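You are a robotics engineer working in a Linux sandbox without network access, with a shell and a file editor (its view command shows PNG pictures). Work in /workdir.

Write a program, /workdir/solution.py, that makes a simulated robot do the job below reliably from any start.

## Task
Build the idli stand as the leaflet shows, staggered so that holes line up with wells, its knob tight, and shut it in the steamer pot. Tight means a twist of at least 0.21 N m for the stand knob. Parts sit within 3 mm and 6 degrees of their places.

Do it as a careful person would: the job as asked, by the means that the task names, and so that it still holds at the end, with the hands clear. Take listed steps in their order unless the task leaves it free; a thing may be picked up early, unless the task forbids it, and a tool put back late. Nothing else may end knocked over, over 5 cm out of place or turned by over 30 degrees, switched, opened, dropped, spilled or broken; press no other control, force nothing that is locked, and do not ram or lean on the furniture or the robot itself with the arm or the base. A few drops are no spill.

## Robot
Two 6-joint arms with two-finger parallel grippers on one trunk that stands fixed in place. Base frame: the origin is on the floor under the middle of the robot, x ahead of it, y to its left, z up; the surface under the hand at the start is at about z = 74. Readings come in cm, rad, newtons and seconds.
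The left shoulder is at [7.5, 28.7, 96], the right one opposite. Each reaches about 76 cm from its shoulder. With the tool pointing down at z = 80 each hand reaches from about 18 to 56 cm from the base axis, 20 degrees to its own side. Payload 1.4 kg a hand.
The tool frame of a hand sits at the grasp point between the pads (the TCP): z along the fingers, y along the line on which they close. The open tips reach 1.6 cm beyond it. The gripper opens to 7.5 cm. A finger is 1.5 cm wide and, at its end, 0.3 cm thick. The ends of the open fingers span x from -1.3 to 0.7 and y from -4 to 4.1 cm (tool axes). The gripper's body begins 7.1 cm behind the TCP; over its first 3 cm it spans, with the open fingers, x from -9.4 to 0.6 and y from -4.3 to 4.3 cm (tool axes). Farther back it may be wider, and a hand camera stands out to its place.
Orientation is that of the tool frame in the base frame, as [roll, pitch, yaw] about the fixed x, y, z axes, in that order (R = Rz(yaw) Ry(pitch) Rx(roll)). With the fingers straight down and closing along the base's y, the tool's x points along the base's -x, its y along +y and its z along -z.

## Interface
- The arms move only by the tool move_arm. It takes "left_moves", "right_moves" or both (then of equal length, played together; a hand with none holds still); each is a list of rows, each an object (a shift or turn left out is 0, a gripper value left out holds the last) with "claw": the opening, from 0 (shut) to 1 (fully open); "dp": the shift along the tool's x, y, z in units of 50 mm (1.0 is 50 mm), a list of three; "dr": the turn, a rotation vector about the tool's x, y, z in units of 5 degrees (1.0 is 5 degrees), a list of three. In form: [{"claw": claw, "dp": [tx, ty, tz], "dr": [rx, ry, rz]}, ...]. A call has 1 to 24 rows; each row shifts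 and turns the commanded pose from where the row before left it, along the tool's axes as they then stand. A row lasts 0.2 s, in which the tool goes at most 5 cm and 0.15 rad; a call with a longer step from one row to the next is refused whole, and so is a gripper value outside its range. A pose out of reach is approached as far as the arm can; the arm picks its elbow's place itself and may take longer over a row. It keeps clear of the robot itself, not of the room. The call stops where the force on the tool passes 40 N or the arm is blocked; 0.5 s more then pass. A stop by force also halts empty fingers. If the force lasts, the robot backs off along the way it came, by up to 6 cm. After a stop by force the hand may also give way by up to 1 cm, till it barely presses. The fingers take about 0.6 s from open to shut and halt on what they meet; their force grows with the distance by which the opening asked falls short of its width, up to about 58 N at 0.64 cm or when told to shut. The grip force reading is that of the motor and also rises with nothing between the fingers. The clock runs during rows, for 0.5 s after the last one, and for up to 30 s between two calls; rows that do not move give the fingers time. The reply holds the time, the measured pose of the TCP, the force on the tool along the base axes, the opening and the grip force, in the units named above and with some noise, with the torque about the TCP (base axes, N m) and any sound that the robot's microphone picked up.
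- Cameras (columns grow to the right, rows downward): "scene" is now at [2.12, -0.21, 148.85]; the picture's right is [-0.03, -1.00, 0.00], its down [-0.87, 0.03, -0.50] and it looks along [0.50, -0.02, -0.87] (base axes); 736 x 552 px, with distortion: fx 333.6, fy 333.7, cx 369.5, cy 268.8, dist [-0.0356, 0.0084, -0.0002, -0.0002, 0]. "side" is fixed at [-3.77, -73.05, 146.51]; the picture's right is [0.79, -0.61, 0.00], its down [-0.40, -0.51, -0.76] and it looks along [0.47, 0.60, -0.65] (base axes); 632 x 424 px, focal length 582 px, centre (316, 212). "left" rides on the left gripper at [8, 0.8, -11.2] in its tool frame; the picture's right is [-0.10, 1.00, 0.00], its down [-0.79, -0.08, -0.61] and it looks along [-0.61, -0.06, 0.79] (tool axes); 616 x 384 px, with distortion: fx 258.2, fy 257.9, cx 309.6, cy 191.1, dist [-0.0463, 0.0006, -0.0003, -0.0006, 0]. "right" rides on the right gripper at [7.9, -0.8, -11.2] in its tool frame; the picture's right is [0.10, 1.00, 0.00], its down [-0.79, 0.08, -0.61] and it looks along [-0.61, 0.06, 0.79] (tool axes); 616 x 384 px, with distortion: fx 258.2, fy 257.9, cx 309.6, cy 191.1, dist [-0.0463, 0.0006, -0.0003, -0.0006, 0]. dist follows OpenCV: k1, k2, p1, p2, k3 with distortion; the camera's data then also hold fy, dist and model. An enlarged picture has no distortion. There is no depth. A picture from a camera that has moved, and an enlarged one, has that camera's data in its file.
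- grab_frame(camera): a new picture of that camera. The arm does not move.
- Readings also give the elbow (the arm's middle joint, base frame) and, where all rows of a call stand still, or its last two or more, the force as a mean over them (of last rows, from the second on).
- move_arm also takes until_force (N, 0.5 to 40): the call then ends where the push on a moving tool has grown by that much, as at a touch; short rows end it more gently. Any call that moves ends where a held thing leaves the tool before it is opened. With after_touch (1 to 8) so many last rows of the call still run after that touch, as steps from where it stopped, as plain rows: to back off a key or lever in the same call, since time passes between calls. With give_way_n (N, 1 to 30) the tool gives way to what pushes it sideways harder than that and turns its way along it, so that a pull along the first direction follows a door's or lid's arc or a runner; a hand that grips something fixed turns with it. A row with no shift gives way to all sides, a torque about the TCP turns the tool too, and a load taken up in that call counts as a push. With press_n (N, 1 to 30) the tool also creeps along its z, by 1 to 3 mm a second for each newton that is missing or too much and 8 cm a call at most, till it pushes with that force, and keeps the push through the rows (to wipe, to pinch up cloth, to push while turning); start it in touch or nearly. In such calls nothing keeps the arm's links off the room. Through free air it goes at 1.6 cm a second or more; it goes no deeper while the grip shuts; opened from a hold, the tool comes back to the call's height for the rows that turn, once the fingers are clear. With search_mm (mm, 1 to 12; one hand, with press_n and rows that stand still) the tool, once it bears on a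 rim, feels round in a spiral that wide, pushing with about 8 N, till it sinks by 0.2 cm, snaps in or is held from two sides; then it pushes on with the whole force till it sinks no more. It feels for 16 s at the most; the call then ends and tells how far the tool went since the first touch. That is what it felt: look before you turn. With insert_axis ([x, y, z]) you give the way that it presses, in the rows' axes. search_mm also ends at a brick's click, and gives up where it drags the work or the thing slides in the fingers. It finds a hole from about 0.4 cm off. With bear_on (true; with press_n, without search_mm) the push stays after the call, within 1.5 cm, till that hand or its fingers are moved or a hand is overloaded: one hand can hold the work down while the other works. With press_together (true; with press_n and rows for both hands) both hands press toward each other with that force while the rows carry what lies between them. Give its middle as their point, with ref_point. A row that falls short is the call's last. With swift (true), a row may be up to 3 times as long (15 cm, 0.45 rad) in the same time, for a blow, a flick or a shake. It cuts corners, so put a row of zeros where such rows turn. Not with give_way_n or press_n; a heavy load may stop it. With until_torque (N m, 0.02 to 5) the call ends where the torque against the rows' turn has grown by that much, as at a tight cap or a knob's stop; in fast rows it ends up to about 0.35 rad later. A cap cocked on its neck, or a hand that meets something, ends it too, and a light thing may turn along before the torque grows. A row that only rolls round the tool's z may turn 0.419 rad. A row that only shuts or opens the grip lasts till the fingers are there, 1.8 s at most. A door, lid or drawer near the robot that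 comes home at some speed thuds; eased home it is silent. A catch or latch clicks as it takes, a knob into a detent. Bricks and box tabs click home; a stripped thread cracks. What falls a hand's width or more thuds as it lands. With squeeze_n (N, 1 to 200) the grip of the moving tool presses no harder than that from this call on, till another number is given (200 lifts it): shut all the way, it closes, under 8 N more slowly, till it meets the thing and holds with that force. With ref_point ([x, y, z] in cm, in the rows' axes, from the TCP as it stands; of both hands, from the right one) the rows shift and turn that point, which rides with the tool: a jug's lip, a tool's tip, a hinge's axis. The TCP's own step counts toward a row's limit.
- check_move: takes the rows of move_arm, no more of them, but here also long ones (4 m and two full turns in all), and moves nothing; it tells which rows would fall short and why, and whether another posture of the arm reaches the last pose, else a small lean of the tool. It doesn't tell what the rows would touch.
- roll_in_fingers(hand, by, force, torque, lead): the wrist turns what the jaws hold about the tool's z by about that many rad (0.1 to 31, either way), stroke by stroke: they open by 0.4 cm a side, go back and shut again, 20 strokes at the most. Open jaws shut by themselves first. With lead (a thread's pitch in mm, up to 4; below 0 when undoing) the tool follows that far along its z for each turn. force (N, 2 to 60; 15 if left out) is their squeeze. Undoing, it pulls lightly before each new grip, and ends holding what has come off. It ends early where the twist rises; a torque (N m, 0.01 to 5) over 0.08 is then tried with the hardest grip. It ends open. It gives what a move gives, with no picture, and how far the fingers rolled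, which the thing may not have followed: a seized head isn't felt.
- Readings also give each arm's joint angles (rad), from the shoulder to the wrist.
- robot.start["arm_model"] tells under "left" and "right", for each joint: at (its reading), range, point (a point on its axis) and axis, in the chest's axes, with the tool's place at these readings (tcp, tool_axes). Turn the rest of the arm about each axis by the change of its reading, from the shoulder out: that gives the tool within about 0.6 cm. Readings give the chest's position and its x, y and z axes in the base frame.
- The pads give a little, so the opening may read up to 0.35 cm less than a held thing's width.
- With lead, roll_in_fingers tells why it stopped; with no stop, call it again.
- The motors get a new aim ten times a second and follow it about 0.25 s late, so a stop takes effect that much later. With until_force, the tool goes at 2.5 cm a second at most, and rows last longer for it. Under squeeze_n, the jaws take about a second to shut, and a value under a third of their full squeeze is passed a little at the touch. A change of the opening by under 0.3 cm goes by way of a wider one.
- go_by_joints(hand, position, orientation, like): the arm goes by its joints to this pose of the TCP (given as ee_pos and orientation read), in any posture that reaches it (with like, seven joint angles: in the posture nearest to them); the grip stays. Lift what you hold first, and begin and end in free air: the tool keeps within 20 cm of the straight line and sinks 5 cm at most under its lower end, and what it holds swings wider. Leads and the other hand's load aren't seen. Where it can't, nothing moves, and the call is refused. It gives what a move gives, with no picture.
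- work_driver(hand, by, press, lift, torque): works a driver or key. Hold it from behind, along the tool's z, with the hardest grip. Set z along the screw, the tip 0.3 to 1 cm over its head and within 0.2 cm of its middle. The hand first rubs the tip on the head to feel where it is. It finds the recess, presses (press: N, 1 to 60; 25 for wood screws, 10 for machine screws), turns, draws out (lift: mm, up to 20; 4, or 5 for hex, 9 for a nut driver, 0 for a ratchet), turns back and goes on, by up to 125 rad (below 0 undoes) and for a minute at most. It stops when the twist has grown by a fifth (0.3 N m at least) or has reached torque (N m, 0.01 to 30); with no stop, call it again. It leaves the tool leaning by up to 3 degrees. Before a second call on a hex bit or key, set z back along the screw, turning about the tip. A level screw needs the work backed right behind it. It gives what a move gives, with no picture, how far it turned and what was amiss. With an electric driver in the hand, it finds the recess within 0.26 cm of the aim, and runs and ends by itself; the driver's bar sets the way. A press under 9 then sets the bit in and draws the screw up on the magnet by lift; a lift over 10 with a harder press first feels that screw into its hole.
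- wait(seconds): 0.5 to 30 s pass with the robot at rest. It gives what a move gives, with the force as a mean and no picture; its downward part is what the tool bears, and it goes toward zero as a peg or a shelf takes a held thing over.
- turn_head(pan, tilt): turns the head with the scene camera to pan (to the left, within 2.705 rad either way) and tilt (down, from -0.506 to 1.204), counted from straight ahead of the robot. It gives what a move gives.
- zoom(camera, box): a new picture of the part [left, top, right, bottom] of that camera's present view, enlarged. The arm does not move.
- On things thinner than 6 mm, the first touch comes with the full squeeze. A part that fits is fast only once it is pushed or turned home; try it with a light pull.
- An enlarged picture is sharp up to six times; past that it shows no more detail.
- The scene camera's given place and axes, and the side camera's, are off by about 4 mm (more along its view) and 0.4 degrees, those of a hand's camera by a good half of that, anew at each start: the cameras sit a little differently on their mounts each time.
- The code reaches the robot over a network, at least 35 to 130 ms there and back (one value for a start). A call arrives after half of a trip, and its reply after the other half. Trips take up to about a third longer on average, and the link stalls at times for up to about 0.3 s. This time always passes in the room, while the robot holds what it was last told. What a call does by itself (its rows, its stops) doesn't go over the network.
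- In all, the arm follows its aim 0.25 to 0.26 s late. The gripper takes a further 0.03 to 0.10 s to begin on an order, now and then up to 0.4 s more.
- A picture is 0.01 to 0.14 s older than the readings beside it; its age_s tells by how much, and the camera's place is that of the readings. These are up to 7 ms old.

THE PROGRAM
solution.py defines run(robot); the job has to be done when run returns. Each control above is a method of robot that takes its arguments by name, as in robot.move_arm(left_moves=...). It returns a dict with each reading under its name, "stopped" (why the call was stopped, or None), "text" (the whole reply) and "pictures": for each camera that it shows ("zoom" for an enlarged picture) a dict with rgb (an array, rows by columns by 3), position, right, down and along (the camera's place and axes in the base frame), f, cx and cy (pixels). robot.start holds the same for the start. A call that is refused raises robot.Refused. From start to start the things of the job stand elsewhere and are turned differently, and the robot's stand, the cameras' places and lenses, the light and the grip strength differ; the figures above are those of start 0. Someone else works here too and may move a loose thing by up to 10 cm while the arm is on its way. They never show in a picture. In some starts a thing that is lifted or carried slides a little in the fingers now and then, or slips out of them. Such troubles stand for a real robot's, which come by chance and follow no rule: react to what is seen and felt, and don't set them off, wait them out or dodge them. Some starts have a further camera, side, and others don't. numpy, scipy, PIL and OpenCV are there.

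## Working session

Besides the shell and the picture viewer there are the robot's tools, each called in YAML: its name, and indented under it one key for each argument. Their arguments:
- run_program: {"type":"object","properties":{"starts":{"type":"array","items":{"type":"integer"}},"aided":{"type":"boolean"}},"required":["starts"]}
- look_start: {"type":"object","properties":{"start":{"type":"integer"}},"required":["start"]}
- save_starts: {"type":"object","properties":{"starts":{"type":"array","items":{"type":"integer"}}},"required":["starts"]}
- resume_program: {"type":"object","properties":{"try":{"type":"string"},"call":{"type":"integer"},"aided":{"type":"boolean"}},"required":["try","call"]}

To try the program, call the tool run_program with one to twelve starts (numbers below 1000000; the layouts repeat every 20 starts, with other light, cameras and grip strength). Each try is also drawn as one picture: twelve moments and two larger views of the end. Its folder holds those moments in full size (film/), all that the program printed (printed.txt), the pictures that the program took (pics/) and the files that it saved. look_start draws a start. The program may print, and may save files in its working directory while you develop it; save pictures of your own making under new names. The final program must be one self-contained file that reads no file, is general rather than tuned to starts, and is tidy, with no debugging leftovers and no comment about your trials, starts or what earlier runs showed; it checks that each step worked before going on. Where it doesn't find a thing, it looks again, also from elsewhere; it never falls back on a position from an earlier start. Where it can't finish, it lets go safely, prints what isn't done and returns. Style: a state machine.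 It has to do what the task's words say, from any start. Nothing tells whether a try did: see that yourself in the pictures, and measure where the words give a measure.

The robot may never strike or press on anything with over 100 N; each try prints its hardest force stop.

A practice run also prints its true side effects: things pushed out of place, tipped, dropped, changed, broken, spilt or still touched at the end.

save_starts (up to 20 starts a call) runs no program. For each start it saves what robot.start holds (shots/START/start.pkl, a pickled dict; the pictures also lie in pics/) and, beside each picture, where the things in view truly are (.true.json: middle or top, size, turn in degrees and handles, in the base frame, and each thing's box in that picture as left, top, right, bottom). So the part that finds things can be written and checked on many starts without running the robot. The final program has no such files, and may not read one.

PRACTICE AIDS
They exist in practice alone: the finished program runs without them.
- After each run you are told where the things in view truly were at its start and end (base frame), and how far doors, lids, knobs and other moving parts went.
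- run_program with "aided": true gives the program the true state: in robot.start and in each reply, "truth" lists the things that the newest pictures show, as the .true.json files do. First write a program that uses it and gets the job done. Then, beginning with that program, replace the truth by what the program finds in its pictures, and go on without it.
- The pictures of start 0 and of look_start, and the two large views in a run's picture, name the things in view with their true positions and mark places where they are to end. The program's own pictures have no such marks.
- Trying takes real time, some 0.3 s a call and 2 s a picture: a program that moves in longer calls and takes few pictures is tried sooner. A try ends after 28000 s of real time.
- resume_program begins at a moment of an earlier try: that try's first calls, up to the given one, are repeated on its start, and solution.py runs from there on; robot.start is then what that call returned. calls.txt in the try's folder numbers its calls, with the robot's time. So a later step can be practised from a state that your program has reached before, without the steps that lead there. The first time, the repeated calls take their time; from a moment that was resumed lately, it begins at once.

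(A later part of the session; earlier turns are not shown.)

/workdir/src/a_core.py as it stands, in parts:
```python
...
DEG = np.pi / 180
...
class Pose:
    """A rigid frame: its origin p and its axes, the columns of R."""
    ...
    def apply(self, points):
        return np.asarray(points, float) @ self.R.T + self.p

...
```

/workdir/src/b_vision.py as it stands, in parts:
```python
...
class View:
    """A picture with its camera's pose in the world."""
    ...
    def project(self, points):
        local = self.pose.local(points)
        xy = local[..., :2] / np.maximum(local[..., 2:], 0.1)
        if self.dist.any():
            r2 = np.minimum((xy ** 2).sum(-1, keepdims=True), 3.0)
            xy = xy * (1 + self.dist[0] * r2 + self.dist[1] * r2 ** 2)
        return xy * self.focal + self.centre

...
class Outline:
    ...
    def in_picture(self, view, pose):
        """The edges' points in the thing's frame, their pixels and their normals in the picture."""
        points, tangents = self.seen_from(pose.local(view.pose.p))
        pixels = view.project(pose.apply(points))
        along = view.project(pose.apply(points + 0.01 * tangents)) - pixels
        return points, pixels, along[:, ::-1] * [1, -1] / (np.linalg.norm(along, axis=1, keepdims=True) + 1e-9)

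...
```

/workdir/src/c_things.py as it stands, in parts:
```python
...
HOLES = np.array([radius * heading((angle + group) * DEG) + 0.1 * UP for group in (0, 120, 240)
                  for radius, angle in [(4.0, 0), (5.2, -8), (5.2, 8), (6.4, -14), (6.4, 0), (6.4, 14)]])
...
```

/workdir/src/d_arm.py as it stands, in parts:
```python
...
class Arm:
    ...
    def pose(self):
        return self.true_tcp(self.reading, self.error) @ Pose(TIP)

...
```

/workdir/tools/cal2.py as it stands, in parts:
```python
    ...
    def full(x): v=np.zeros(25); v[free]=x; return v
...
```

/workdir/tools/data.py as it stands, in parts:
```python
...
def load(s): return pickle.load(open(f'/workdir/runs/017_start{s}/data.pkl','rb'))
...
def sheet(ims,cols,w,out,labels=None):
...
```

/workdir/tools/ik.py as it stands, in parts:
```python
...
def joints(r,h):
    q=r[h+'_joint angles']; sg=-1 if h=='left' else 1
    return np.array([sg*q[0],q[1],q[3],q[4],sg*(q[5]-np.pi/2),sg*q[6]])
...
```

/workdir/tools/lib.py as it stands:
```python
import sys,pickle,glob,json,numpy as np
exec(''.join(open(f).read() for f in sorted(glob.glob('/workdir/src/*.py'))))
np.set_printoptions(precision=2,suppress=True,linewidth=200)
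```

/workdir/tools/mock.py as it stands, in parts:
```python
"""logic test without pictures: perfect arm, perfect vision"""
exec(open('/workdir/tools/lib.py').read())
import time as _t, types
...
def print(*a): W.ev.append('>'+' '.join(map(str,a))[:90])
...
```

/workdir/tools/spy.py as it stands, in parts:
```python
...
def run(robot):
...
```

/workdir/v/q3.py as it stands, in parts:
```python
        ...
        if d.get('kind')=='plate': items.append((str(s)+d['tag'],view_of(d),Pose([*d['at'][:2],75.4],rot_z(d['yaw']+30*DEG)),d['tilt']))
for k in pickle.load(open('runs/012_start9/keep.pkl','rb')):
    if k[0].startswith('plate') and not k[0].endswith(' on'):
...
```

```bash
cd /workdir; ls runs/018_start40/pics | grep png | tr '\n' ' ' | cut -c1-900; echo; sed -n '98,103p' runs/018_start40/calls.txt; grep -A200 'pick call' runs/018_start47/log.txt | grep -v 'scene\|state at\|^       ' | cut -c1-190 | head -150
```

```text
000_left.png 000_right.png 000_scene.png 000_side.png 005_scene.png 006_zoom.png 007_zoom.png 008_zoom.png 009_zoom.png 010_zoom.png 011_zoom.png 012_zoom.png 013_zoom.png 014_zoom.png 015_zoom.png 016_zoom.png 017_zoom.png 018_zoom.png 019_zoom.png 020_zoom.png 021_zoom.png 022_zoom.png 023_zoom.png 024_zoom.png 025_zoom.png 026_zoom.png 027_zoom.png 028_zoom.png 029_zoom.png 030_zoom.png 031_zoom.png 032_zoom.png 033_zoom.png 035_zoom.png 036_zoom.png 037_zoom.png 038_zoom.png 039_zoom.png 042_zoom.png 044_zoom.png 047_zoom.png 049_zoom.png 052_zoom.png 054_zoom.png 057_zoom.png 064_zoom.png 066_zoom.png 069_zoom.png 071_zoom.png 074_zoom.png 077_zoom.png 079_zoom.png 083_zoom.png 084_zoom.png 085_zoom.png 086_zoom.png 087_zoom.png 088_zoom.png 089_zoom.png 090_zoom.png 091_zoom.png 092_zoom.png 093_zoom.png 094_zoom.png 095_zoom.png 096_zoom.png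 097_zoom.png 098_zoom.png 099_zoom.png 

98 93.5 s move_arm
99 94.6 s move_arm
100 97.8 s move_arm
101 98.2 s zoom
102 99.2 s move_arm
103 100.2 s move_arm
== pick call 78 t 76 real 206 cpu 11
    spacer [31.9   0.77 74.19] right [40.24 49.94 75.29  0.   46.97] -> thread
    settle 80 [31.82  0.95 78.48] lag [ 0.09 -0.16 -0.18 -0.13  0.14  0.02] F [-0.9 -0.9  1.6] T [-0.02  0.07 -0.01] trim [0. 0. 0.]
      fit SPACER.handle pic 81 moved [ 0.01  0.07 -0.23] lean 0.3 yaw 0 share 0.84
    sight spacer [31.9   0.84 73.97] off [ 0.01  0.07 -0.23] ERR [ 0.    0.04 -0.03] tilt 0
    settle 83 [31.91  0.84 75.05] lag [ 0.01  0.01  0.02  0.06 -0.12  0.16] F [-1.1 -0.6  0.6] T [ 0.01  0.01 -0.02] trim [ 0.01 -0.18 -0.24]
    grip 84 opening 1.46 [31.91  0.84 75.01] lag [ 0.01  0.01  0.06  0.04 -0.05  0.2 ] F [0.  0.8 0.7] T [-0.02  0.01  0.  ]
== thread call 84 t 90 real 222 cpu 11
    slide 85 [31.71  0.5  77.69] lag [ 0.21  0.35  0.37  0.35 -0.36  0.1 ] F [-0.1  0.4 -2.7] T [ 0.07 -0.02 -0.03]
    settle 87 [52.86 -3.44 93.69] lag [ 0.   -0.1  -0.15 -0.14  0.34  0.07] F [-1.3 -1.1 -1.1] T [0.02 0.01 0.03] trim [ 0.15 -0.27 -0.09]
      fit ROD pic 88 moved [ 0.6   0.04 -0.72] lean 0.1 yaw -0 share 0.78
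      fit SPACER.handle pic 88 moved [0.16 0.12 0.03] lean 0.7 yaw -22 share 0.65
      fit SPACER.handle pic 88 moved [0.13 0.11 0.05] lean 1.8 yaw -19 share 0.57
    track True [52.95 -3.41 92.62] yaw -22 lean 0.7 ERR [ 0.25 -0.21 -0.38] tilt 1
    rod [53.24 -3.63 89.7 ] off [ 0.39 -0.09 -0.6 ] [53.81 29.47 93.54  0.   46.73]
    slide 89 [53.37 -3.81 91.81] lag [-0.26  0.05 -0.4   0.13  0.31  0.65] F [0.1 1.2 0.7] T [-0.02  0.07 -0.05]
    settle 93 [53.08 -3.8  91.21] lag [ 0.03  0.04  0.2   0.24 -0.05 -0.01] F [ 1.8  0.9 -0.1] T [-0.01  0.07  0.02] trim [-0.07 -0.03 -0.03]
    slide 94 [53.52 -3.49 90.35] lag [-0.41 -0.26 -1.04 -0.71  1.79  0.04] F [-1.6 -2.   2.1] T [-0.03  0.07  0.06]
    slide 95 [53.2  -3.71 93.08] lag [-0.09 -0.05  0.46  0.37 -0.11  0.08] F [-3.3 -2.4 -2.7] T [ 0.06 -0.04  0.06]
      fit ROD pic 96 moved [ 0.35  0.35 -0.75] lean 0.1 yaw -0 share 0.74
      fit SPACER.handle pic 96 moved [ 0.04  0.03 -0.01] lean 0.3 yaw -18 share 0.59
      fit SPACER.handle pic 96 moved [0.02 0.01 0.01] lean 0.5 yaw -21 share 0.56
    track True [53.29 -3.62 91.99] yaw -18 lean 0.3 ERR [ 0.09  0.08 -0.31] tilt 1
    rod [53.01 -3.33 89.66] off [ 0.16  0.21 -0.63] [53.91 29.14 93.54  2.38 46.37]
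    slide 97 [53.31 -3.29 91.91] lag [-0.28 -0.08 -0.52 -0.15  0.6  -0.23] F [ 0.1 -0.9  1. ] T [-0.01  0.04  0.04]
    settle 101 [52.91 -3.43 91.1 ] lag [ 0.12  0.06  0.29  0.11 -0.26  0.1 ] F [-0.5 -0.7 -1.5] T [-0.01 -0.01  0.03] trim [-0.22 -0.08 -0.05]
    slide 102 [53.26 -3.27 89.93] lag [-0.23 -0.09 -0.64 -0.65  1.15  0.2 ] F [1.2 0.3 1.6] T [-0.02  0.08  0.01]
    slide 103 [53.14 -3.31 79.44] lag [-0.11 -0.05 -0.46 -0.42  0.68  0.21] F [-5.8 -2.2  3.4] T [ 0.    0.07 -0.01]
    grip 104 opening 3.15 [53.18 -3.25 79.5 ] lag [-0.15 -0.12 -0.52 -0.51  0.83  0.21] F [ 0.  -0.5  1.2] T [-0.07  0.03 -0.05]
    slide 105 [52.83 -3.58 92.92] lag [ 0.2   0.22  0.62  0.28 -0.63  0.17] F [-2.1 -1.3 -3.7] T [ 0.05 -0.09 -0.01]
== look call 105 t 118 real 269 cpu 12
== search call 120 t 123 real 294 cpu 14
== pick call 133 t 140 real 316 cpu 16
    spacer [28.83 -6.55 74.2 ] right [32.75 45.84 75.3  29.98 47.  ] -> thread
    settle 136 [28.77 -6.52 78.15] lag [ 0.06  0.    0.14 -0.02  0.01  0.15] F [ 0.1 -1.1  1.4] T [-0.01  0.02  0.02] trim [-0.1  -0.16 -0.28]
      fit SPACER.handle pic 137 moved [ 0.11 -0.06 -0.28] lean 0.1 yaw -0 share 0.87
    sight spacer [28.94 -6.61 73.91] off [ 0.11 -0.06 -0.28] ERR [ 0.14 -0.01 -0.09] tilt 0
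    settle 142 [29.02 -6.54 74.98] lag [-0.08 -0.05  0.03 -0.04 -0.01  0.1 ] F [-0.4  0.4 -1.1] T [-0.05  0.02 -0.01] trim [0.2  0.02 0.18]
    grip 143 opening 1.47 [29.06 -6.48 75.13] lag [-0.11 -0.1  -0.12 -0.13  0.38 -0.04] F [-0.4  0.2  0.1] T [ 0.    0.02 -0.01]
== thread call 143 t 158 real 334 cpu 16
    slide 144 [28.99 -6.55 77.9 ] lag [-0.05 -0.04  0.11  0.21 -0.14 -0.13] F [ 1.9  1.6 -4.2] T [ 0.09 -0.08  0.07]
    settle 146 [52.5  -3.7  93.69] lag [-0.03 -0.07  0.03 -0.09 -0.06 -0.2 ] F [ 0.3  0.1 -0.1] T [ 0.01  0.02 -0.03] trim [ 0.18 -0.13 -0.23]
      fit ROD pic 147 moved [ 0.62  0.06 -0.7 ] lean 0.1 yaw -0 share 0.80
      fit SPACER.handle pic 147 moved [0.35 0.16 0.05] lean 0.3 yaw -46 share 0.61
      fit SPACER.handle pic 147 moved [0.25 0.1  0.11] lean 2.2 yaw -47 share 0.64
    track True [52.62 -3.61 92.44] yaw -46 lean 0.3 ERR [ 0.22 -0.21 -0.36] tilt 1
    rod [52.71 -3.84 89.72] off [ 0.4  -0.07 -0.57] [53.35 29.46 93.72  0.09 47.09]
    slide 148 [52.65 -3.8  91.79] lag [-0.12 -0.2  -0.19  0.07  0.18 -0.08] F [6.  3.2 1.6] T [-0.04  0.11  0.09]
    settle 152 [52.5  -4.   91.36] lag [ 0.03 -0.    0.24 -0.05 -0.14  0.02] F [ 0.   0.3 -1.3] T [ 0.05 -0.01  0.02] trim [-0.   -0.09  0.24]
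    slide 153 [53.13 -3.72 91.08] lag [-0.61 -0.28 -1.59 -1.27  2.12  0.11] F [0.7 1.4 4.2] T [-0.1   0.13 -0.01]
    slide 154 [52.45 -4.22 93.52] lag [ 0.07  0.22  0.19 -0.11 -0.05  0.14] F [-0.9  0.6 -3.1] T [ 0.01 -0.09 -0.01]
      fit ROD pic 155 moved [ 0.68  0.24 -0.73] lean 0.1 yaw -0 share 0.74
      fit SPACER.handle pic 155 moved [-0.02 -0.02  0.02] lean 0.4 yaw -47 share 0.57
      fit SPACER.handle pic 155 moved [-0.06 -0.04  0.04] lean 1.4 yaw -44 share 0.62
    track True [52.48 -4.08 92.29] yaw -47 lean 0.4 ERR [ 0.18 -0.08 -0.31] tilt 1
    rod [52.73 -3.69 89.7 ] off [ 0.43  0.08 -0.59] [53.28 29.21 93.72 -0.19 47.04]
    slide 156 [52.76 -3.83 92.26] lag [ 0.02  0.1  -0.7  -0.38  0.53  0.33] F [-1.2 -0.7  0.4] T [ 0.01  0.02 -0.05]
    settle 160 [52.78 -3.66 91.56] lag [-0.   -0.07  0.   -0.09 -0.06 -0.11] F [ 0.8  0.5 -0.3] T [-0.03  0.05 -0.04] trim [ 0.04 -0.03 -0.13]
    slide 161 [53.17 -3.53 90.09] lag [-0.39 -0.2  -0.63 -0.71  1.03 -0.24] F [0.9 1.2 1. ] T [ 0.    0.03 -0.02]
    slide 162 [52.97 -3.52 79.4 ] lag [-0.19 -0.22 -0.44 -0.46  0.78 -0.16] F [-0.3 -0.2  0.7] T [0.01 0.03 0.03]
    grip 163 opening 3.14 [52.99 -3.52 79.41] lag [-0.21 -0.21 -0.45 -0.36  0.85  0.08] F [-0.3  0.   1.3] T [0.02 0.   0.07]
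    slide 164 [52.74 -3.9  92.93] lag [ 0.03  0.17  0.79  0.31 -0.36  0.15] F [ 1.3  0.6 -2.8] T [ 0.04 -0.1   0.03]
== look call 164 t 186 real 389 cpu 17
== pick call 180 t 191 real 427 cpu 19
    spacer [ 34.85 -15.18  74.2 ] right [32.45 27.24 75.3  29.98 47.02] -> thread
    settle 182 [ 35.13 -15.27  78.34] lag [-0.26  0.11 -0.04  0.02  0.27 -0.05] F [ 0.1 -1.   4.1] T [-0.02  0.08  0.05] trim [0. 0. 0.]
      fit SPACER.handle pic 183 moved [-0.09 -0.16  0.01] lean 0.2 yaw -0 share 0.88
    sight spacer [ 34.76 -15.34  74.21] off [-0.09 -0.16  0.01] ERR [ 0.06 -0.14 -0.19] tilt 0
    settle 188 [ 34.68 -15.36  75.2 ] lag [ 0.09  0.04  0.11  0.09 -0.32 -0.09] F [-1.4  0.1 -1.7] T [ 0.   -0.02 -0.05] trim [0.08 0.08 0.11]
    grip 189 opening 1.40 [ 34.79 -15.32  75.33] lag [-0.02 -0.01 -0.02 -0.11 -0.16  0.45] F [ 1.3 -0.6 -0.1] T [ 0.   -0.01 -0.01]
== thread call 189 t 210 real 447 cpu 20
    slide 190 [ 34.79 -15.27  78.03] lag [-0.01 -0.06  0.28 -0.03 -0.43  0.27] F [-0.6 -0.9 -2.5] T [ 0.   -0.07  0.  ]
    settle 191 [52.12 -3.82 93.85] lag [ 0.   -0.03 -0.24 -0.03  0.13 -0.42] F [-6.6 -4.3 -3.2] T [ 0.03 -0.08  0.1 ] trim [0. 0. 0.]
      fit ROD pic 192 moved [ 0.49  0.31 -0.73] lean 0.1 yaw -0 share 0.76
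      fit SPACER.handle pic 192 moved [0.43 0.32 0.06] lean 0.7 yaw -27 share 0.58
      fit SPACER.handle pic 192 moved [0.3  0.24 0.14] lean 3.3 yaw -22 share 0.62
    track True [52.44 -3.57 92.73] yaw -27 lean 0.7 ERR [ 0.14  0.03 -0.37] tilt 1
    rod [52.35 -3.69 89.7 ] off [ 0.27  0.17 -0.6 ] [53.01 29.57 93.62  0.01 46.79]
    slide 193 [51.97 -3.95 91.89] lag [-0.01 -0.04 -0.43 -0.43  0.11 -0.05] F [ 0.5 -0.4  1.3] T [-0.01  0.05  0.01]
    settle 194 [51.97 -3.98 91.44] lag [-0.01 -0.01  0.02 -0.24 -0.06 -0.08] F [ 0.6 -0.4  1. ] T [0.02 0.05 0.01] trim [-0.01 -0.03 -0.34]
    slide 195 [51.88 -3.98 89.28] lag [ 0.08 -0.01  0.08 -0.03 -0.26 -0.11] F [ 0.6 -0.4  0.9] T [0.01 0.08 0.  ]
    slide 196 [52.01 -3.79 78.87] lag [-0.05 -0.2   0.07 -0.13  0.21 -0.12] F [-0.6 -1.8  2.4] T [-0.04  0.1   0.06]
    grip 197 opening 3.11 [52.02 -3.88 78.91] lag [-0.06 -0.11  0.04  0.    0.34 -0.14] F [ 1.  -0.7  0.4] T [0.02 0.03 0.03]
    slide 198 [51.68 -4.12 92.69] lag [ 0.28  0.13  0.93  0.62 -0.83 -0.22] F [ 4.3  0.4 -1.3] T [ 0.09 -0.11  0.07]
== look call 198 t 225 real 479 cpu 20
== pick call 213 t 230 real 512 cpu 23
    plate [35.64 17.2  75.37] right [55.76 57.89 75.77  0.   47.06] -> thread
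    settle 216 [35.69 17.13 78.69] lag [-0.03  0.09  0.08 -0.01 -0.15  0.25] F [ 0.9 -1.   0.6] T [-0.02  0.   -0.05] trim [-0.   -0.34 -0.55]
      fit holes pic 217 moved [0.04 0.02 0.02] lean 0.2 yaw -34 share 12.00
    sight plate [35.69 17.22 75.39] off [0.04 0.02 0.02] ERR [ 0.19  0.02 -0.01] yaw -0 tilt 0
    settle 222 [35.69 17.23 75.71] lag [ 0.01  0.01  0.07 -0.06  0.1   0.06] F [-0.8 -0.6  0.4] T [0.06 0.01 0.  ] trim [-0.11 -0.23 -0.35]
    grip 223 opening 1.63 [35.69 17.21 75.72] lag [ 0.01  0.04  0.07  0.12 -0.15  0.05] F [-1.  -0.5  1. ] T [0.04 0.01 0.  ]
== thread call 224 t 250 real 541 cpu 23
    slide 225 [35.51 16.84 77.91] lag [ 0.19  0.4   0.87  1.18 -0.86 -0.11] F [ 0.3  0.3 -2.8] T [ 0.09 -0.03  0.  ]
    settle 228 [52.34 -3.65 94.07] lag [-0.04 -0.08 -0.24 -0.12  0.13  0.07] F [ 1.4  0.8 -1.6] T [-0.03  0.01  0.04] trim [0.19 0.22 0.5 ]
      fit NEAR_RIM[STAND] pic 229 moved [0.   0.03 0.  ] lean 0.2 yaw 0 share 0.94
      fit holes pic 229 moved [0.12 0.06 0.06] lean 0.2 yaw -47 share 7.00
      fit holes pic 229 moved [0.09 0.06 0.19] lean 0.9 yaw -47 share 8.00
    track True [52.46 -3.58 93.8 ] yaw -47 lean 0.2 ERR [ 0.26  0.02 -0.2 ] yaw -0 tilt 0
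    rod [52.3  -3.72 90.3 ] off [ 0.  0. -0.] [53.23 29.59 93.83 15.02 46.68]
    slide 230 [52.31 -3.64 92.17] lag [-0.12 -0.15 -0.89 -0.44  0.81 -0.33] F [-6.1 -1.6 -3.2] T [ 0.06 -0.01  0.09]
END call 232 t 261 real 567 cpu 23
```

```bash
cd /workdir; cat > tools/runlib.py <<'EOF'
exec(open('/workdir/tools/data.py').read())
import zlib,os
class Run:
    def __init__(s,name):
        s.d=f'/workdir/runs/{name}'; s.dev=pickle.loads(zlib.decompress(open(s.d+'/dev.pkl','rb').read())); s.fits=s.dev['fits']
        calls=[l.split() for l in open(s.d+'/calls.txt')]; pc=[int(c[0]) for c in calls if c[3] in('zoom','grab_frame')]
        files=sorted([f for f in os.listdir(s.d+'/pics') if f.endswith('.png') and not f.startswith('000')],key=lambda f:int(f.split('_')[0]))
        s.n=(len(pc),len(files)); s.files=dict(zip(pc[-len(files):] if s.dev['states'] and 'resumed' in name else pc,files))
    def view(s,f):
        p=s.d+'/pics/'+s.files[f['call']]; j=json.load(open(p[:-3]+'json')); j['rgb']=cv2.imread(p)[...,::-1]
        return View(j,Pose(f['vp'],f['vR']))
    def at(s,call,tag=''): return [f for f in s.fits if f['call']==call and tag in f['tag']]
def fpose(f): return Pose(f['p'],f['R'])
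def gpose(f): return Pose(f['gp'],f['gR'])
def show(run,call,k=1):
    F=run.at(call); v=run.view(F[0]); im=np.ascontiguousarray(np.clip(v.rgb,0,255).astype(np.uint8)); im=cv2.resize(im,None,fx=k,fy=k,interpolation=cv2.INTER_CUBIC); seen=set()
    for f in F:
        if f['tag'] in seen: continue
        seen.add(f['tag'])
        px=v.project(fpose(f).apply(HOLES)) if f['tag']=='holes' else eval(f['tag']).in_picture(v,fpose(f))[1]
        for x,y in px: cv2.circle(im,(int(round((x+.5)*k*8-4)),int(round((y+.5)*k*8-4))),12,(0,255,0) if len(seen)==1 else (255,0,0),-1,cv2.LINE_AA,3)
    return im[::-1,::-1] if v.pose.R[2,1]>0 else im
EOF
cat > v/s1.py <<'EOF'
exec(open('/workdir/tools/runlib.py').read())
r=Run('018_start47'); r2=Run('018_start40'); print(r.n,r2.n, json.load(open(r.d+'/pics/'+r.files[88][:-3]+'json')))
sheet([show(r,88),show(r,147),show(r2,101),show(r2,279)],2,800,'v/a.png')
EOF
python3 v/s1.py
```

```text
(116, 116) (202, 202) {'position': [40.73, -11.57, 97.43], 'right': [-0.5809, 0.8131, -0.0365], 'down': [0.0158, 0.0561, 0.9983], 'along': [0.8138, 0.5794, -0.0454], 'f': 668.5, 'cx': 310.5, 'cy': 374.6, 'age_s': 0.124}
```

View /workdir/v/a.png

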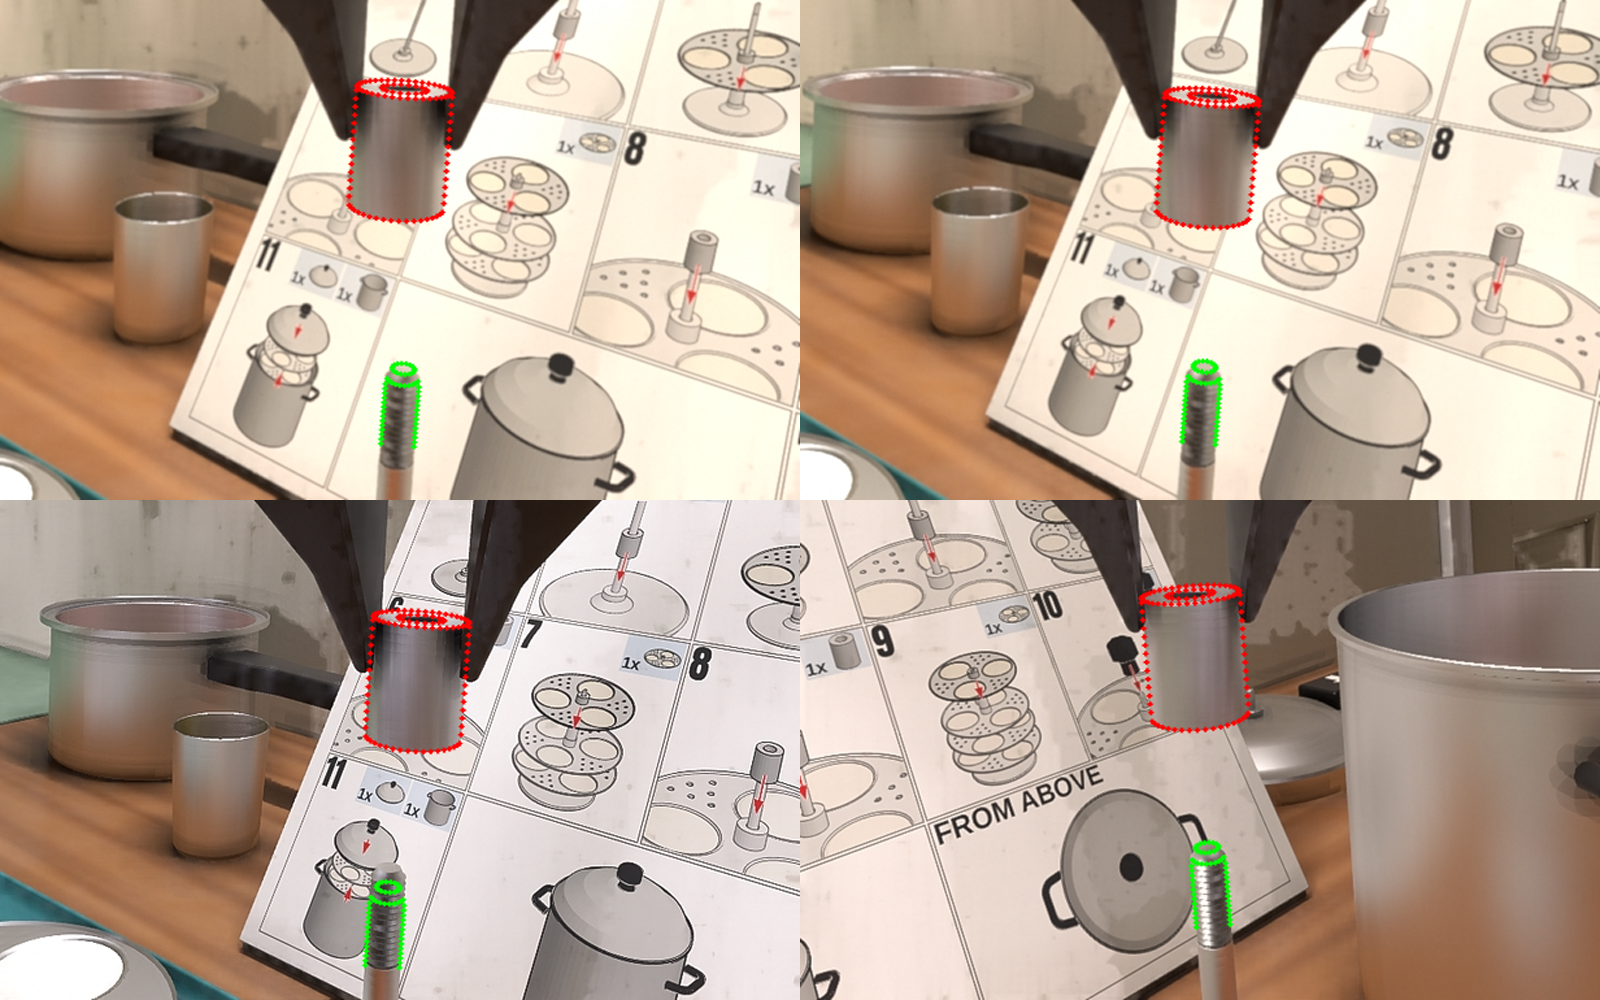

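```bash
cd /workdir; grep -m1 -A3 'scene tiers' runs/018_start42/log.txt; grep 'cal ' runs/018_start42/log.txt | sed -n '8p;16p' | cut -c1-200; grep -A200 'pick call' runs/018_start42/log.txt | grep -v 'state at\|settle\|^== look' | sed 's/ T \[.*//' | cut -c1-150 | head -130
```

```text
    scene tiers 0 top_spacer False covered False plates 4 spacers 4 knob True
       stand [ 47.91 -14.19  74.25] yaw -0 lean 0.1
       pot [ 49.73 -36.86  74.29] yaw 0 lean 0.1
       lid [ 33.33 -50.46  74.21] yaw 0 lean 0.2
    cal left [1.01 0.96 1.34 1.5  0.48 0.84 1.87] [-0.36 -0.03 -0.08  0.03 -1.18 -3.11  0.12  0.45 -0.05  0.19  0.11 -0.01 -0.14 -0.33 -0.04  0.15  0.05  0.36  0.12]
    cal right [1.73 1.1  0.49 2.16 1.34 1.32 0.55] [ 0.29 -0.74 -0.78 -4.54  1.83  2.37 -2.04  0.39 -0.44 -0.2  -0.    0.18  0.01 -0.16  0.02  0.35  0.1   0.34 -0.18]
== pick call 77 t 76 real 213 cpu 11
    spacer [38.46 -5.91 74.2 ] right [40.44 36.6  75.3   0.   47.01] -> thread
      fit SPACER.handle pic 79 moved [ 0.12 -0.06 -0.35] lean 0.3 yaw -0 share 0.86
    sight spacer [38.58 -5.97 73.85] off [ 0.12 -0.06 -0.35] ERR [ 0.28  0.23 -0.15] tilt 0
    grip 85 opening 1.51 [38.58 -5.96 74.85] lag [ 0.02  0.    0.1   0.17 -0.13  0.01] F [1.6 1.1 0.4]
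== thread call 85 t 95 real 233 cpu 12
    slide 86 [38.57 -6.05 77.77] lag [ 0.03  0.09  0.18  0.12 -0.04 -0.12] F [ 0.4 -0.7 -2.2]
      fit ROD pic 88 moved [ 0.1  -0.2  -0.25] lean 0.2 yaw 0 share 0.80
      fit SPACER.handle pic 88 moved [ 0.26  0.15 -0.12] lean 0.4 yaw -14 share 0.70
      fit SPACER.handle pic 88 moved [ 0.24  0.14 -0.11] lean 1.0 yaw -20 share 0.67
    track True [ 48.32 -13.83  92.35] yaw -14 lean 0.4 ERR [ 0.32  0.07 -0.15] tilt 0
    rod [ 48.28 -14.16  90.07] off [ 0.07 -0.22 -0.23] [45.15 20.86 93.5  -0.01 46.59]
    slide 89 [ 47.95 -14.32  92.28] lag [ 0.07  0.02 -0.39 -0.14 -0.05 -0.62] F [0.4 0.5 1.3]
    slide 94 [ 48.   -14.23  89.89] lag [ 0.02 -0.06 -0.1  -0.36  0.02  0.15] F [0.  0.3 0.6]
    slide 95 [ 48.11 -14.21  79.44] lag [-0.09 -0.08 -0.11 -0.41  0.25  0.13] F [1.6 0.3 3. ]
    grip 96 opening 3.11 [ 48.09 -14.12  79.45] lag [-0.07 -0.18 -0.12 -0.51  0.39  0.03] F [-0.2 -0.2  1.7]
    slide 97 [ 48.09 -14.07  92.88] lag [-0.07 -0.22  0.62 -0.26 -0.25  0.04] F [-1.1 -0.3 -1.9]
    scene tiers 0 top_spacer True covered False plates 4 spacers 3 knob True
== pick call 112 t 117 real 288 cpu 15
    plate [31.73  6.57 75.39] right [44.73 54.92 75.79 29.98 47.16] -> thread
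      fit holes pic 116 moved [ 0.1   0.18 -0.15] lean 0.3 yaw -37 share 12.00
    sight plate [31.83  6.75 75.24] off [ 0.1   0.18 -0.15] ERR [ 0.43  0.45 -0.16] yaw -0 tilt 0
    grip 120 opening 1.64 [31.89  6.75 75.6 ] lag [-0.05  0.03  0.04 -0.29  0.05 -0.05] F [-0.9 -0.4  1. ]
== thread call 121 t 137 real 307 cpu 15
    slide 122 [31.64  6.6  78.1 ] lag [ 0.19  0.17  0.54  0.05 -0.55 -0.05] F [ 0.1  0.5 -2.3]
  ! 123 move_arm stopped in row 8 (right hand): the held thing left the tool; the commanded pose is now the measured one ['stopped in row 8 (right han
== recover call 123 t 140 real 311 cpu 15 the plate has slipped out of the fingers
    grip 124 opening 4.46 [32.08  6.94 90.51] lag [ 0.17  0.11  0.39  0.26 -0.45 -0.17] F [1.2 0.6 0.7]
    scene tiers 0 top_spacer True covered False plates 4 spacers 3 knob True
== pick call 141 t 149 real 340 cpu 18
    plate [49.78  5.92 75.51] right [ 56.64  39.37  75.91 -29.99  47.09] -> thread
      fit holes pic 145 moved [ 0.06  0.   -0.2 ] lean 0.3 yaw -52 share 17.00
    sight plate [49.84  5.92 75.31] off [ 0.06  0.   -0.2 ] ERR [ 0.34  0.32 -0.09] yaw -0 tilt 0
    grip 151 opening 1.73 [49.9   5.95 75.72] lag [-0.03 -0.03 -0.01  0.12 -0.13  0.09] F [-0.7 -0.4  0. ]
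== thread call 152 t 170 real 361 cpu 18
    slide 153 [49.71  5.63 78.09] lag [ 0.15  0.3   0.62  0.85 -0.87  0.2 ] F [-2.5 -1.6 -4.8]
      fit NEAR_RIM[STAND] pic 155 moved [-0.31  0.07  0.  ] lean 0.2 yaw -0 share 0.76
      fit holes pic 155 moved [0.11 0.18 0.02] lean 0.7 yaw -41 share 5.00
      fit holes pic 155 moved [-0.39  0.27  0.38] lean 2.4 yaw -41 share 6.00
    track False [ 48.17 -13.94  93.41] yaw -41 lean 0.7 ERR [ 0.27  0.06 -0.29] yaw -0 tilt 1
    rod [ 48.22 -13.96  90.3 ] off [ 0.  0. -0.] [45.21 20.85 93.91 -0.03 46.65]
    slide 156 [ 48.12 -14.    91.79] lag [ 0.15  0.08 -0.38  0.09 -0.18  0.16] F [4.2 2.4 1.2]
    slide 161 [ 48.2  -14.02  89.44] lag [ 0.07  0.11 -0.14  0.23 -0.13  0.01] F [-1.2  0.1 -1. ]
    slide 162 [ 48.43 -14.04  79.66] lag [-0.16  0.13 -0.13  0.2  -0.02  0.01] F [-0.1  0.   0.2]
    grip 164 opening 3.30 [ 48.21 -14.11  79.16] lag [ 0.06  0.19  0.37  0.28 -0.42 -0.03] F [-1.  -0.5  0.3]
    slide 165 [ 48.49 -13.97  93.41] lag [-0.22  0.06  0.5   0.21 -0.02 -0.11] F [-0.5 -1.5 -3.7]
    scene tiers 1 top_spacer False covered False plates 3 spacers 3 knob True
       plate [ 48.08 -14.05  77.63] yaw -41 lean 0.3
== pick call 178 t 193 real 439 cpu 21
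    spacer [ 35.62 -10.44  74.2 ] right [ 35.51  33.46  75.3  -14.99  47.  ] -> thread
      fit SPACER.handle pic 180 moved [ 0.13  0.   -0.39] lean 0.3 yaw 0 share 0.90
    sight spacer [ 35.75 -10.44  73.81] off [ 0.13  0.   -0.39] ERR [ 0.25  0.36 -0.19] tilt 0
    grip 184 opening 1.45 [ 35.7  -10.46  74.77] lag [ 0.08  0.02  0.14 -0.21 -0.16 -0.05] F [-1.2 -1.1 -0.3]
== thread call 184 t 208 real 459 cpu 21
    slide 185 [ 35.63 -10.56  77.59] lag [ 0.14  0.12  0.31 -0.09 -0.23  0.03] F [-0.1  1.6 -2.1]
      fit ROD pic 187 moved [ 0.19 -0.16 -0.28] lean 0.2 yaw -0 share 0.80
      fit SPACER.handle pic 187 moved [ 0.25  0.11 -0.1 ] lean 0.4 yaw 3 share 0.69
      fit SPACER.handle pic 187 moved [ 0.22  0.09 -0.08] lean 1.0 yaw 1 share 0.62
    track True [ 48.16 -14.04  92.45] yaw 3 lean 0.4 ERR [ 0.26  0.16 -0.15] tilt 1
    rod [ 48.23 -14.24  90.06] off [ 0.13 -0.19 -0.24] [44.95 20.77 93.46 -0.   46.58]
    slide 188 [ 47.87 -14.25  92.11] lag [ 0.06 -0.12 -0.29 -0.02  0.04 -0.09] F [0.8 0.6 1.8]
    slide 193 [ 47.99 -14.17  89.9 ] lag [-0.06 -0.2  -0.18 -0.09  0.25 -0.26] F [5.9 0.7 1.6]
    slide 194 [ 48.03 -14.22  79.96] lag [-0.1  -0.15 -0.14 -0.17  0.23 -0.23] F [0.7 0.1 1.6]
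    grip 195 opening 3.07 [ 48.08 -14.36  79.92] lag [-0.15 -0.01 -0.1  -0.21  0.15 -0.14] F [-0.6  0.6  1.1]
    slide 196 [ 48.08 -14.19  92.88] lag [-0.14 -0.18  0.58 -0.06 -0.04 -0.23] F [-1.3 -0.6 -2.8]
    scene tiers 1 top_spacer True covered False plates 3 spacers 2 knob True
       plate [ 48.12 -14.06  77.6 ] yaw -41 lean 0.3
== pick call 209 t 230 real 529 cpu 24
    plate [31.92  6.3  75.37] right [44.54 54.45 75.77 30.04 40.23] -> thread
      fit holes pic 213 moved [-0.04  0.21 -0.06] lean 0.5 yaw -48 share 15.00
    sight plate [31.89  6.51 75.32] off [-0.04  0.21 -0.06] ERR [ 0.29  0.51 -0.08] yaw 0 tilt 0
    grip 219 opening 1.59 [31.88  6.48 75.64] lag [-0.   -0.04  0.08 -0.02 -0.16  0.21] F [-0.3 -0.4  0.4]
== thread call 220 t 251 real 559 cpu 24
    slide 221 [31.73  6.31 78.34] lag [ 0.14  0.13  0.37  0.31 -0.5   0.02] F [-1.2  0.5 -3.5]
      fit NEAR_RIM[PLATE] pic 223 moved [-0.  0. -0.] lean 0.4 yaw -41 share 0.95
      fit holes pic 223 moved [0.02 0.18 0.11] lean 0.7 yaw -98 share 9.00
      fit holes pic 223 moved [-0.08  0.22  0.26] lean 0.8 yaw -98 share 10.00
    track True [ 47.96 -13.88  93.41] yaw -98 lean 0.7 ERR [ 0.26  0.32 -0.09] yaw -0 tilt 1
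    rod [ 48.12 -14.06  90.3 ] off [ 0.  0. -0.] [44.99 20.75 93.82 10.64 40.  ]
    slide 224 [ 47.96 -14.28  91.61] lag [ 0.11  0.04 -0.4   0.06  0.07 -0.18] F [1.9 0.7 1.4]
END call 226 t 261 real 583 cpu 24
```

```bash
cd /workdir; sed -n '120,140p' runs/018_start40/log.txt | sed 's/ T \[.*//' | cut -c1-150; grep -h 'cal ' runs/018_start4[47]/log.txt | awk 'NR%8==0' | cut -c1-200; cat tools/e12.py | head -80
```

```text
      fit SPACER.handle pic 279 moved [-0.09  0.08  0.03] lean 0.7 yaw -3 share 0.67
      fit SPACER.handle pic 279 moved [-0.05  0.04  0.02] lean 1.6 yaw -2 share 0.74
    track True [49.36 -3.18 92.66] yaw -3 lean 0.7 ERR [-0.34  0.82  0.06] tilt 0
    rod [49.67 -3.41 90.19] off [ 0.23 -0.12 -0.09] [ 54.9  -37.49  93.61   0.02  47.25]
    slide 280 [49.79 -3.61 92.52] lag [ 0.09 -0.02 -0.53  0.51  0.21  0.05] F [-5.2  5.1  0.2]
    settle 282 [49.89 -3.65 91.97] lag [-0.    0.02  0.02  0.08 -0.12  0.11] F [-2.6  1.2  0.3]
    slide 283 [50.26 -3.89 90.48] lag [-0.37  0.26 -0.6   0.58  1.07  0.06] F [-2.5  2.5  2. ]
    slide 284 [50.23 -3.87 79.87] lag [-0.34  0.25 -0.46  0.14  0.61 -0.03] F [ 0.  -1.2  2.7]
    grip 285 opening 3.06 [50.32 -3.96 80.01] lag [-0.44  0.33 -0.6   0.51  0.98  0.06] F [0.5 0.1 1.5]
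    slide 286 [49.8  -3.51 92.83] lag [ 0.08 -0.12  0.78 -0.74 -0.58  0.09] F [-6.8  5.2 -2.6]
== look call 286 t 251 real 612 cpu 30
    state at call 287
    scene tiers 0 top_spacer False covered False plates 4 spacers 2 knob True
== pick call 305 t 256 real 640 cpu 33
    spacer [29.98  3.01 74.19] right [40.84 54.01 75.29  0.   46.97] -> thread
END call 306 t 265 real 644 cpu 33
    cal left [2.48 2.58 0.88 0.57 0.75 0.72 2.45] [ 0.06 -0.56  0.15  1.08 -0.73  1.51  0.55 -0.12 -0.59  0.18 -0.11 -0.11 -0.07 -0.27  0.03  0.21  0.1   0.25  0.4 ]
    cal right [1.62 1.45 0.72 1.67 1.12 1.53 2.22] [ 0.82 -0.5  -0.22 -0.94  2.91 -0.07 -0.3   0.55 -0.11  0.06  0.06 -0.    0.12 -0.14 -0.01  0.33  0.18  0.28  0.13]
    cal left [3.14 1.07 1.14 1.78 1.15 0.55 1.2 ] [ 0.32 -0.28  0.3   1.14  0.94  0.16  0.82  0.07 -0.17 -0.01  0.04 -0.02 -0.07 -0.43 -0.01  0.17  0.25  0.4   0.18]
    cal right [2.16 2.05 0.83 1.43 2.   2.17 2.85] [ 1.02 -0.26 -0.14  1.78  4.18  0.49  0.93  0.42 -0.16 -0.24  0.17  0.11 -0.08 -0.34 -0.03  0.26  0.34  0.4  -0.07]
def run(robot):
    try: go(robot)
    finally: pickle.dump(D,open('data.pkl','wb'))
D=[]
def rec(tag,v,robot,**kw):
    D.append(dict(tag=tag,png=cv2.imencode('.png',v.rgb.astype(np.uint8))[1],f=v.focal[0],fy=v.focal[1],cx=v.centre[0],cy=v.centre[1],dist=v.dist,p=v.pose.p,R=v.pose.R,truth=robot.truth,**kw)); return v
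def go(robot):
    robot=Spy(robot); L,R=Arm(robot,'left'),Arm(robot,'right'); H=Head(robot); robot.turn_head(pan=-0.05,tilt=1.05)
    park(L); park(R); rec('scene',H.look(),robot); P=[]
    for y in (-38,-4,30): rec('tile',H.look(np.array([41,y,75.]),25),robot)
    H.look(); TH=things(robot,H); T=robot.truth
    for t in [t for t in T if t['name']=='idli plate']:
        v=rec('plate',H.look(t['centre'],9.5),robot,at=t['centre']); p,u=fit_spots(v,Pose(t['centre'],rot_z((t['yaw']+30)*DEG)),HOLES,np.array([1,1,1,.05,.05,.05]),50); P.append((p,t))
    for t in TH:
        if t.kind in (STAND,POT,LID,KNOB): rec(t.kind.name,H.look(t.p+{STAND:7,POT:13,LID:3,KNOB:2}[t.kind]*UP,{STAND:10,POT:13,LID:11,KNOB:3}[t.kind]),robot,at=t.p)
    E=np.array([p.p for p,t in P]); X=np.array([[*t['centre'][:2],t['centre'][2]] for p,t in P])
    r=Rotation.align_vectors(X-X.mean(0),E-E.mean(0))[0].as_matrix(); by=Pose(X.mean(0)-r@E.mean(0),r); H.correct(by); D.append(dict(tag='level',p=by.p,R=by.R,plates=[((by@p).p,(by@p).R) for p,t in P]))
    marks=np.vstack([(by@p).apply(HOLES) for p,t in P]); C=X
    for a in (L,R):
        sg=np.sign(a.base[1]); arc(a,[33,24*sg,100],0,30*DEG); cand=[]
        for x,y,daz,tilt in itertools.product(range(24,58,8),range(0,45,8) if sg>0 else range(-12,16,8),(-30,0,30),(0,20,40)):
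            p=np.array([x,y,95.]); az=bearing(C.mean(0)-p)+daz*DEG; q=Pose(p,hand_axes(az,tilt*DEG))
            if a.margin(q)<0.3 or flat(p-a.base)<26 or abs(wrap(az-bearing(p-a.base)))>1.6: continue
            d=(q@a.eye).local(C); u=d[:,:2]/d[:,2:]; vis=(d[:,2]>0)&(u[:,1]<-0.2)&(u[:,1]>-0.65)&(abs(u[:,0])<1)
            if vis.sum()>=2: cand.append((a.joints_for(q)*[2,2,1,1,2,1],p,az,tilt*DEG,C[vis].mean(0)))
        Q=np.array([c[0] for c in cand]); pick=[int(np.argmin(np.linalg.norm(Q-Q.mean(0),axis=1)))]
        while len(pick)<7: pick.append(int(np.argmax(np.linalg.norm(Q[:,None]-Q[pick],axis=2).min(1))))
        S=[]
        for i in sorted(pick,key=lambda i:Q[i,5]):
            _,p,az,tilt,c=cand[i]; arc(a,p,az,tilt); v=a.look(c,12); raw=a.camera_pose(a.reading,ERROR_MEAN)
            pivot=Pose(v.pose.p); w,u=fit_spots(v,pivot,pivot.local(marks),np.array([2,2,2,.1,.1,.1]),0.15*v.focal[0]); seen=pivot@w.inverse()@v.pose
            rec('cal',v,robot,side=a.side,reading=(a.reading.p,a.reading.R),raw=(raw.p,raw.R),seen=(seen.p,seen.R),n=u.sum())
            if u.sum()>=18: S.append((a.reading,seen)); a.calibrate(S)
        D.append(dict(tag='arm',side=a.side,error=a.error,mount=(a.mount.p,a.mount.R),base=a.base,n=len(S)))
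        if len(S)>=4:
            rng=np.random.default_rng(int(robot.start['left_ee_pos'][0]*100))
            for k in ([PLATE,STAND] if a is L else [SPACER,SPACER,KNOB,LID,STAND]):
                opts=[t for t in TH if t.kind is k]; th=opts[rng.integers(len(opts))]; top=th.p+(ROD_TOP+2 if k is STAND else k.grip)*UP; w=3.1 if k is STAND else k.opening
                c=[(room(TH,th).cost(a,[grasp_pose(top+dz*UP,az,t) for dz in (0,6.5)],hand_balls(w))+rng.uniform(0,1),t,az) for t in TILTS[2:] for az in bearing(top-a.base)+SWINGS[::2]]
                c0,t,az=min(c)
                if c0>4: continue
                g=grasp_pose(top,az,t); a.trim=np.zeros(6); path=room(TH).route(a,a.goal,g.shifted(6.5*UP),hand_balls(w))
                if not path: continue
                a.follow(path,opening=w); rad={PLATE:9,LID:10}.get(k,3)
                rec('hover',a.look(top-(2 if k is STAND else 0)*UP,rad),robot,kind=k.name,at=th.p,yaw=th.pose.yaw,tip=(a.pose.p,a.pose.R),w=a.opening,tilt=t)
                now=[np.array(x['centre']) for x in robot.truth if NAMES.get(x['name']) is k]
                if now and min(flat(x-th.p) for x in now)>0.4: log('MOVED',k.name); TH=things(robot,H); continue
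                a.slide(g,8); rec('near',a.look(top-(2 if k is STAND else 0)*UP,rad),robot,kind=k.name,at=th.p,yaw=th.pose.yaw,tip=(a.pose.p,a.pose.R),w=a.opening,tilt=t); a.slide(g.shifted(6.5*UP),14)
        a.follow(room(TH).route(a,a.goal,Pose([20,52*sg,100],hand_axes(sg*50*DEG,20*DEG)),hand_balls(a.opening)))
```

```bash
cd /workdir; cat > v/j1.py <<'EOF'
exec(open('/workdir/tools/lib.py').read())
import matplotlib; matplotlib.use('Agg'); import matplotlib.pyplot as plt
fig,ax=plt.subplots(2,6,figsize=(18,7))
for row,side in enumerate(('left','right')):
    J=[j for r in ('011_start9','012_start9') for j in pickle.load(open(f'/workdir/runs/{r}/joints.pkl','rb')) if j[0]==side]
    aim=np.array([j[1] for j in J]); act=np.array([j[2] for j in J]); w=np.array([j[3] for j in J])
    if row==0: print(aim[:2],act[:2])
    act=act[:,[0,1,3,4,5,6]]
    sg=np.array([np.sign(np.corrcoef(aim[:,k],act[:,k])[0,1]) for k in range(6)]); act=act*sg; off=np.median(aim-act,0); print(side,len(J),sg,off)
    e=(aim-act-off)[1:]; d=np.diff(act,axis=0); ok=np.abs(w[1:])<0.5
    for k in range(6):
        ax[row,k].plot(np.arcsinh(d[ok,k]/DEG*5),e[ok,k]/DEG,'.',ms=4); ax[row,k].set_ylim(-1.5,1.5); ax[row,k].grid(); ax[row,k].set_title(f'{side} j{k}')
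plt.tight_layout(); plt.savefig('v/a.png',dpi=85)
EOF
python3 v/j1.py
```

```text
Traceback (most recent call last):
  File "/workdir/v/j1.py", line 2, in <module>
    import matplotlib; matplotlib.use('Agg'); import matplotlib.pyplot as plt
    ^^^^^^^^^^^^^^^^^
ModuleNotFoundError: No module named 'matplotlib'
```

```bash
cd /workdir; cat >> tools/data.py <<'EOF'
def scatter(x,y,xl,yl,title='',col=None,size=(300,300)):
    im=np.full((size[1],size[0],3),255,np.uint8); X=lambda v:int((v-xl[0])/(xl[1]-xl[0])*size[0]); Y=lambda v:int((yl[1]-v)/(yl[1]-yl[0])*size[1])
    cv2.line(im,(X(0),0),(X(0),size[1]),(180,)*3); cv2.line(im,(0,Y(0)),(size[0],Y(0)),(180,)*3); cv2.rectangle(im,(0,0),(size[0]-1,size[1]-1),(0,0,0))
    for i,(a,b) in enumerate(zip(x,y)): cv2.circle(im,(X(a),Y(b)),2,(0,0,200) if col is None else col[i],-1)
    cv2.putText(im,f'{title} y{yl}',(4,14),0,0.45,(0,0,0),1); return im
EOF
cat > v/j1.py <<'EOF'
exec(open('/workdir/tools/data.py').read())
ims=[]
for row,side in enumerate(('left','right')):
    J=[j for r in ('011_start9','012_start9') for j in pickle.load(open(f'/workdir/runs/{r}/joints.pkl','rb')) if j[0]==side]
    aim=np.array([j[1] for j in J]); act=np.array([j[2] for j in J]); w=np.array([j[3] for j in J])
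    if row==0: print(aim[:2],act[:2])
    act=act[:,[0,1,3,4,5,6]]
    sg=np.array([np.sign(np.corrcoef(aim[:,k],act[:,k])[0,1]) for k in range(6)]); act=act*sg; off=np.median(aim-act,0); print(side,len(J),sg,off)
    e=(aim-act-off)[1:]; d=np.diff(act,axis=0); ok=np.abs(w[1:])<0.5
    for k in range(6): ims.append(scatter(np.arcsinh(d[ok,k]/DEG*5),e[ok,k]/DEG,(-7,7),(-1.2,1.2),f'{side} j{k}'))
sheet(ims,6,300,'v/a.png')
EOF
python3 v/j1.py
```

```text
Traceback (most recent call last):
  File "/workdir/v/j1.py", line 4, in <module>
    J=[j for r in ('011_start9','012_start9') for j in pickle.load(open(f'/workdir/runs/{r}/joints.pkl','rb')) if j[0]==side]
                                                                   ~~~~^^^^^^^^^^^^^^^^^^^^^^^^^^^^^^^^^^^^^^
FileNotFoundError: [Errno 2] No such file or directory: '/workdir/runs/011_start9/joints.pkl'
```

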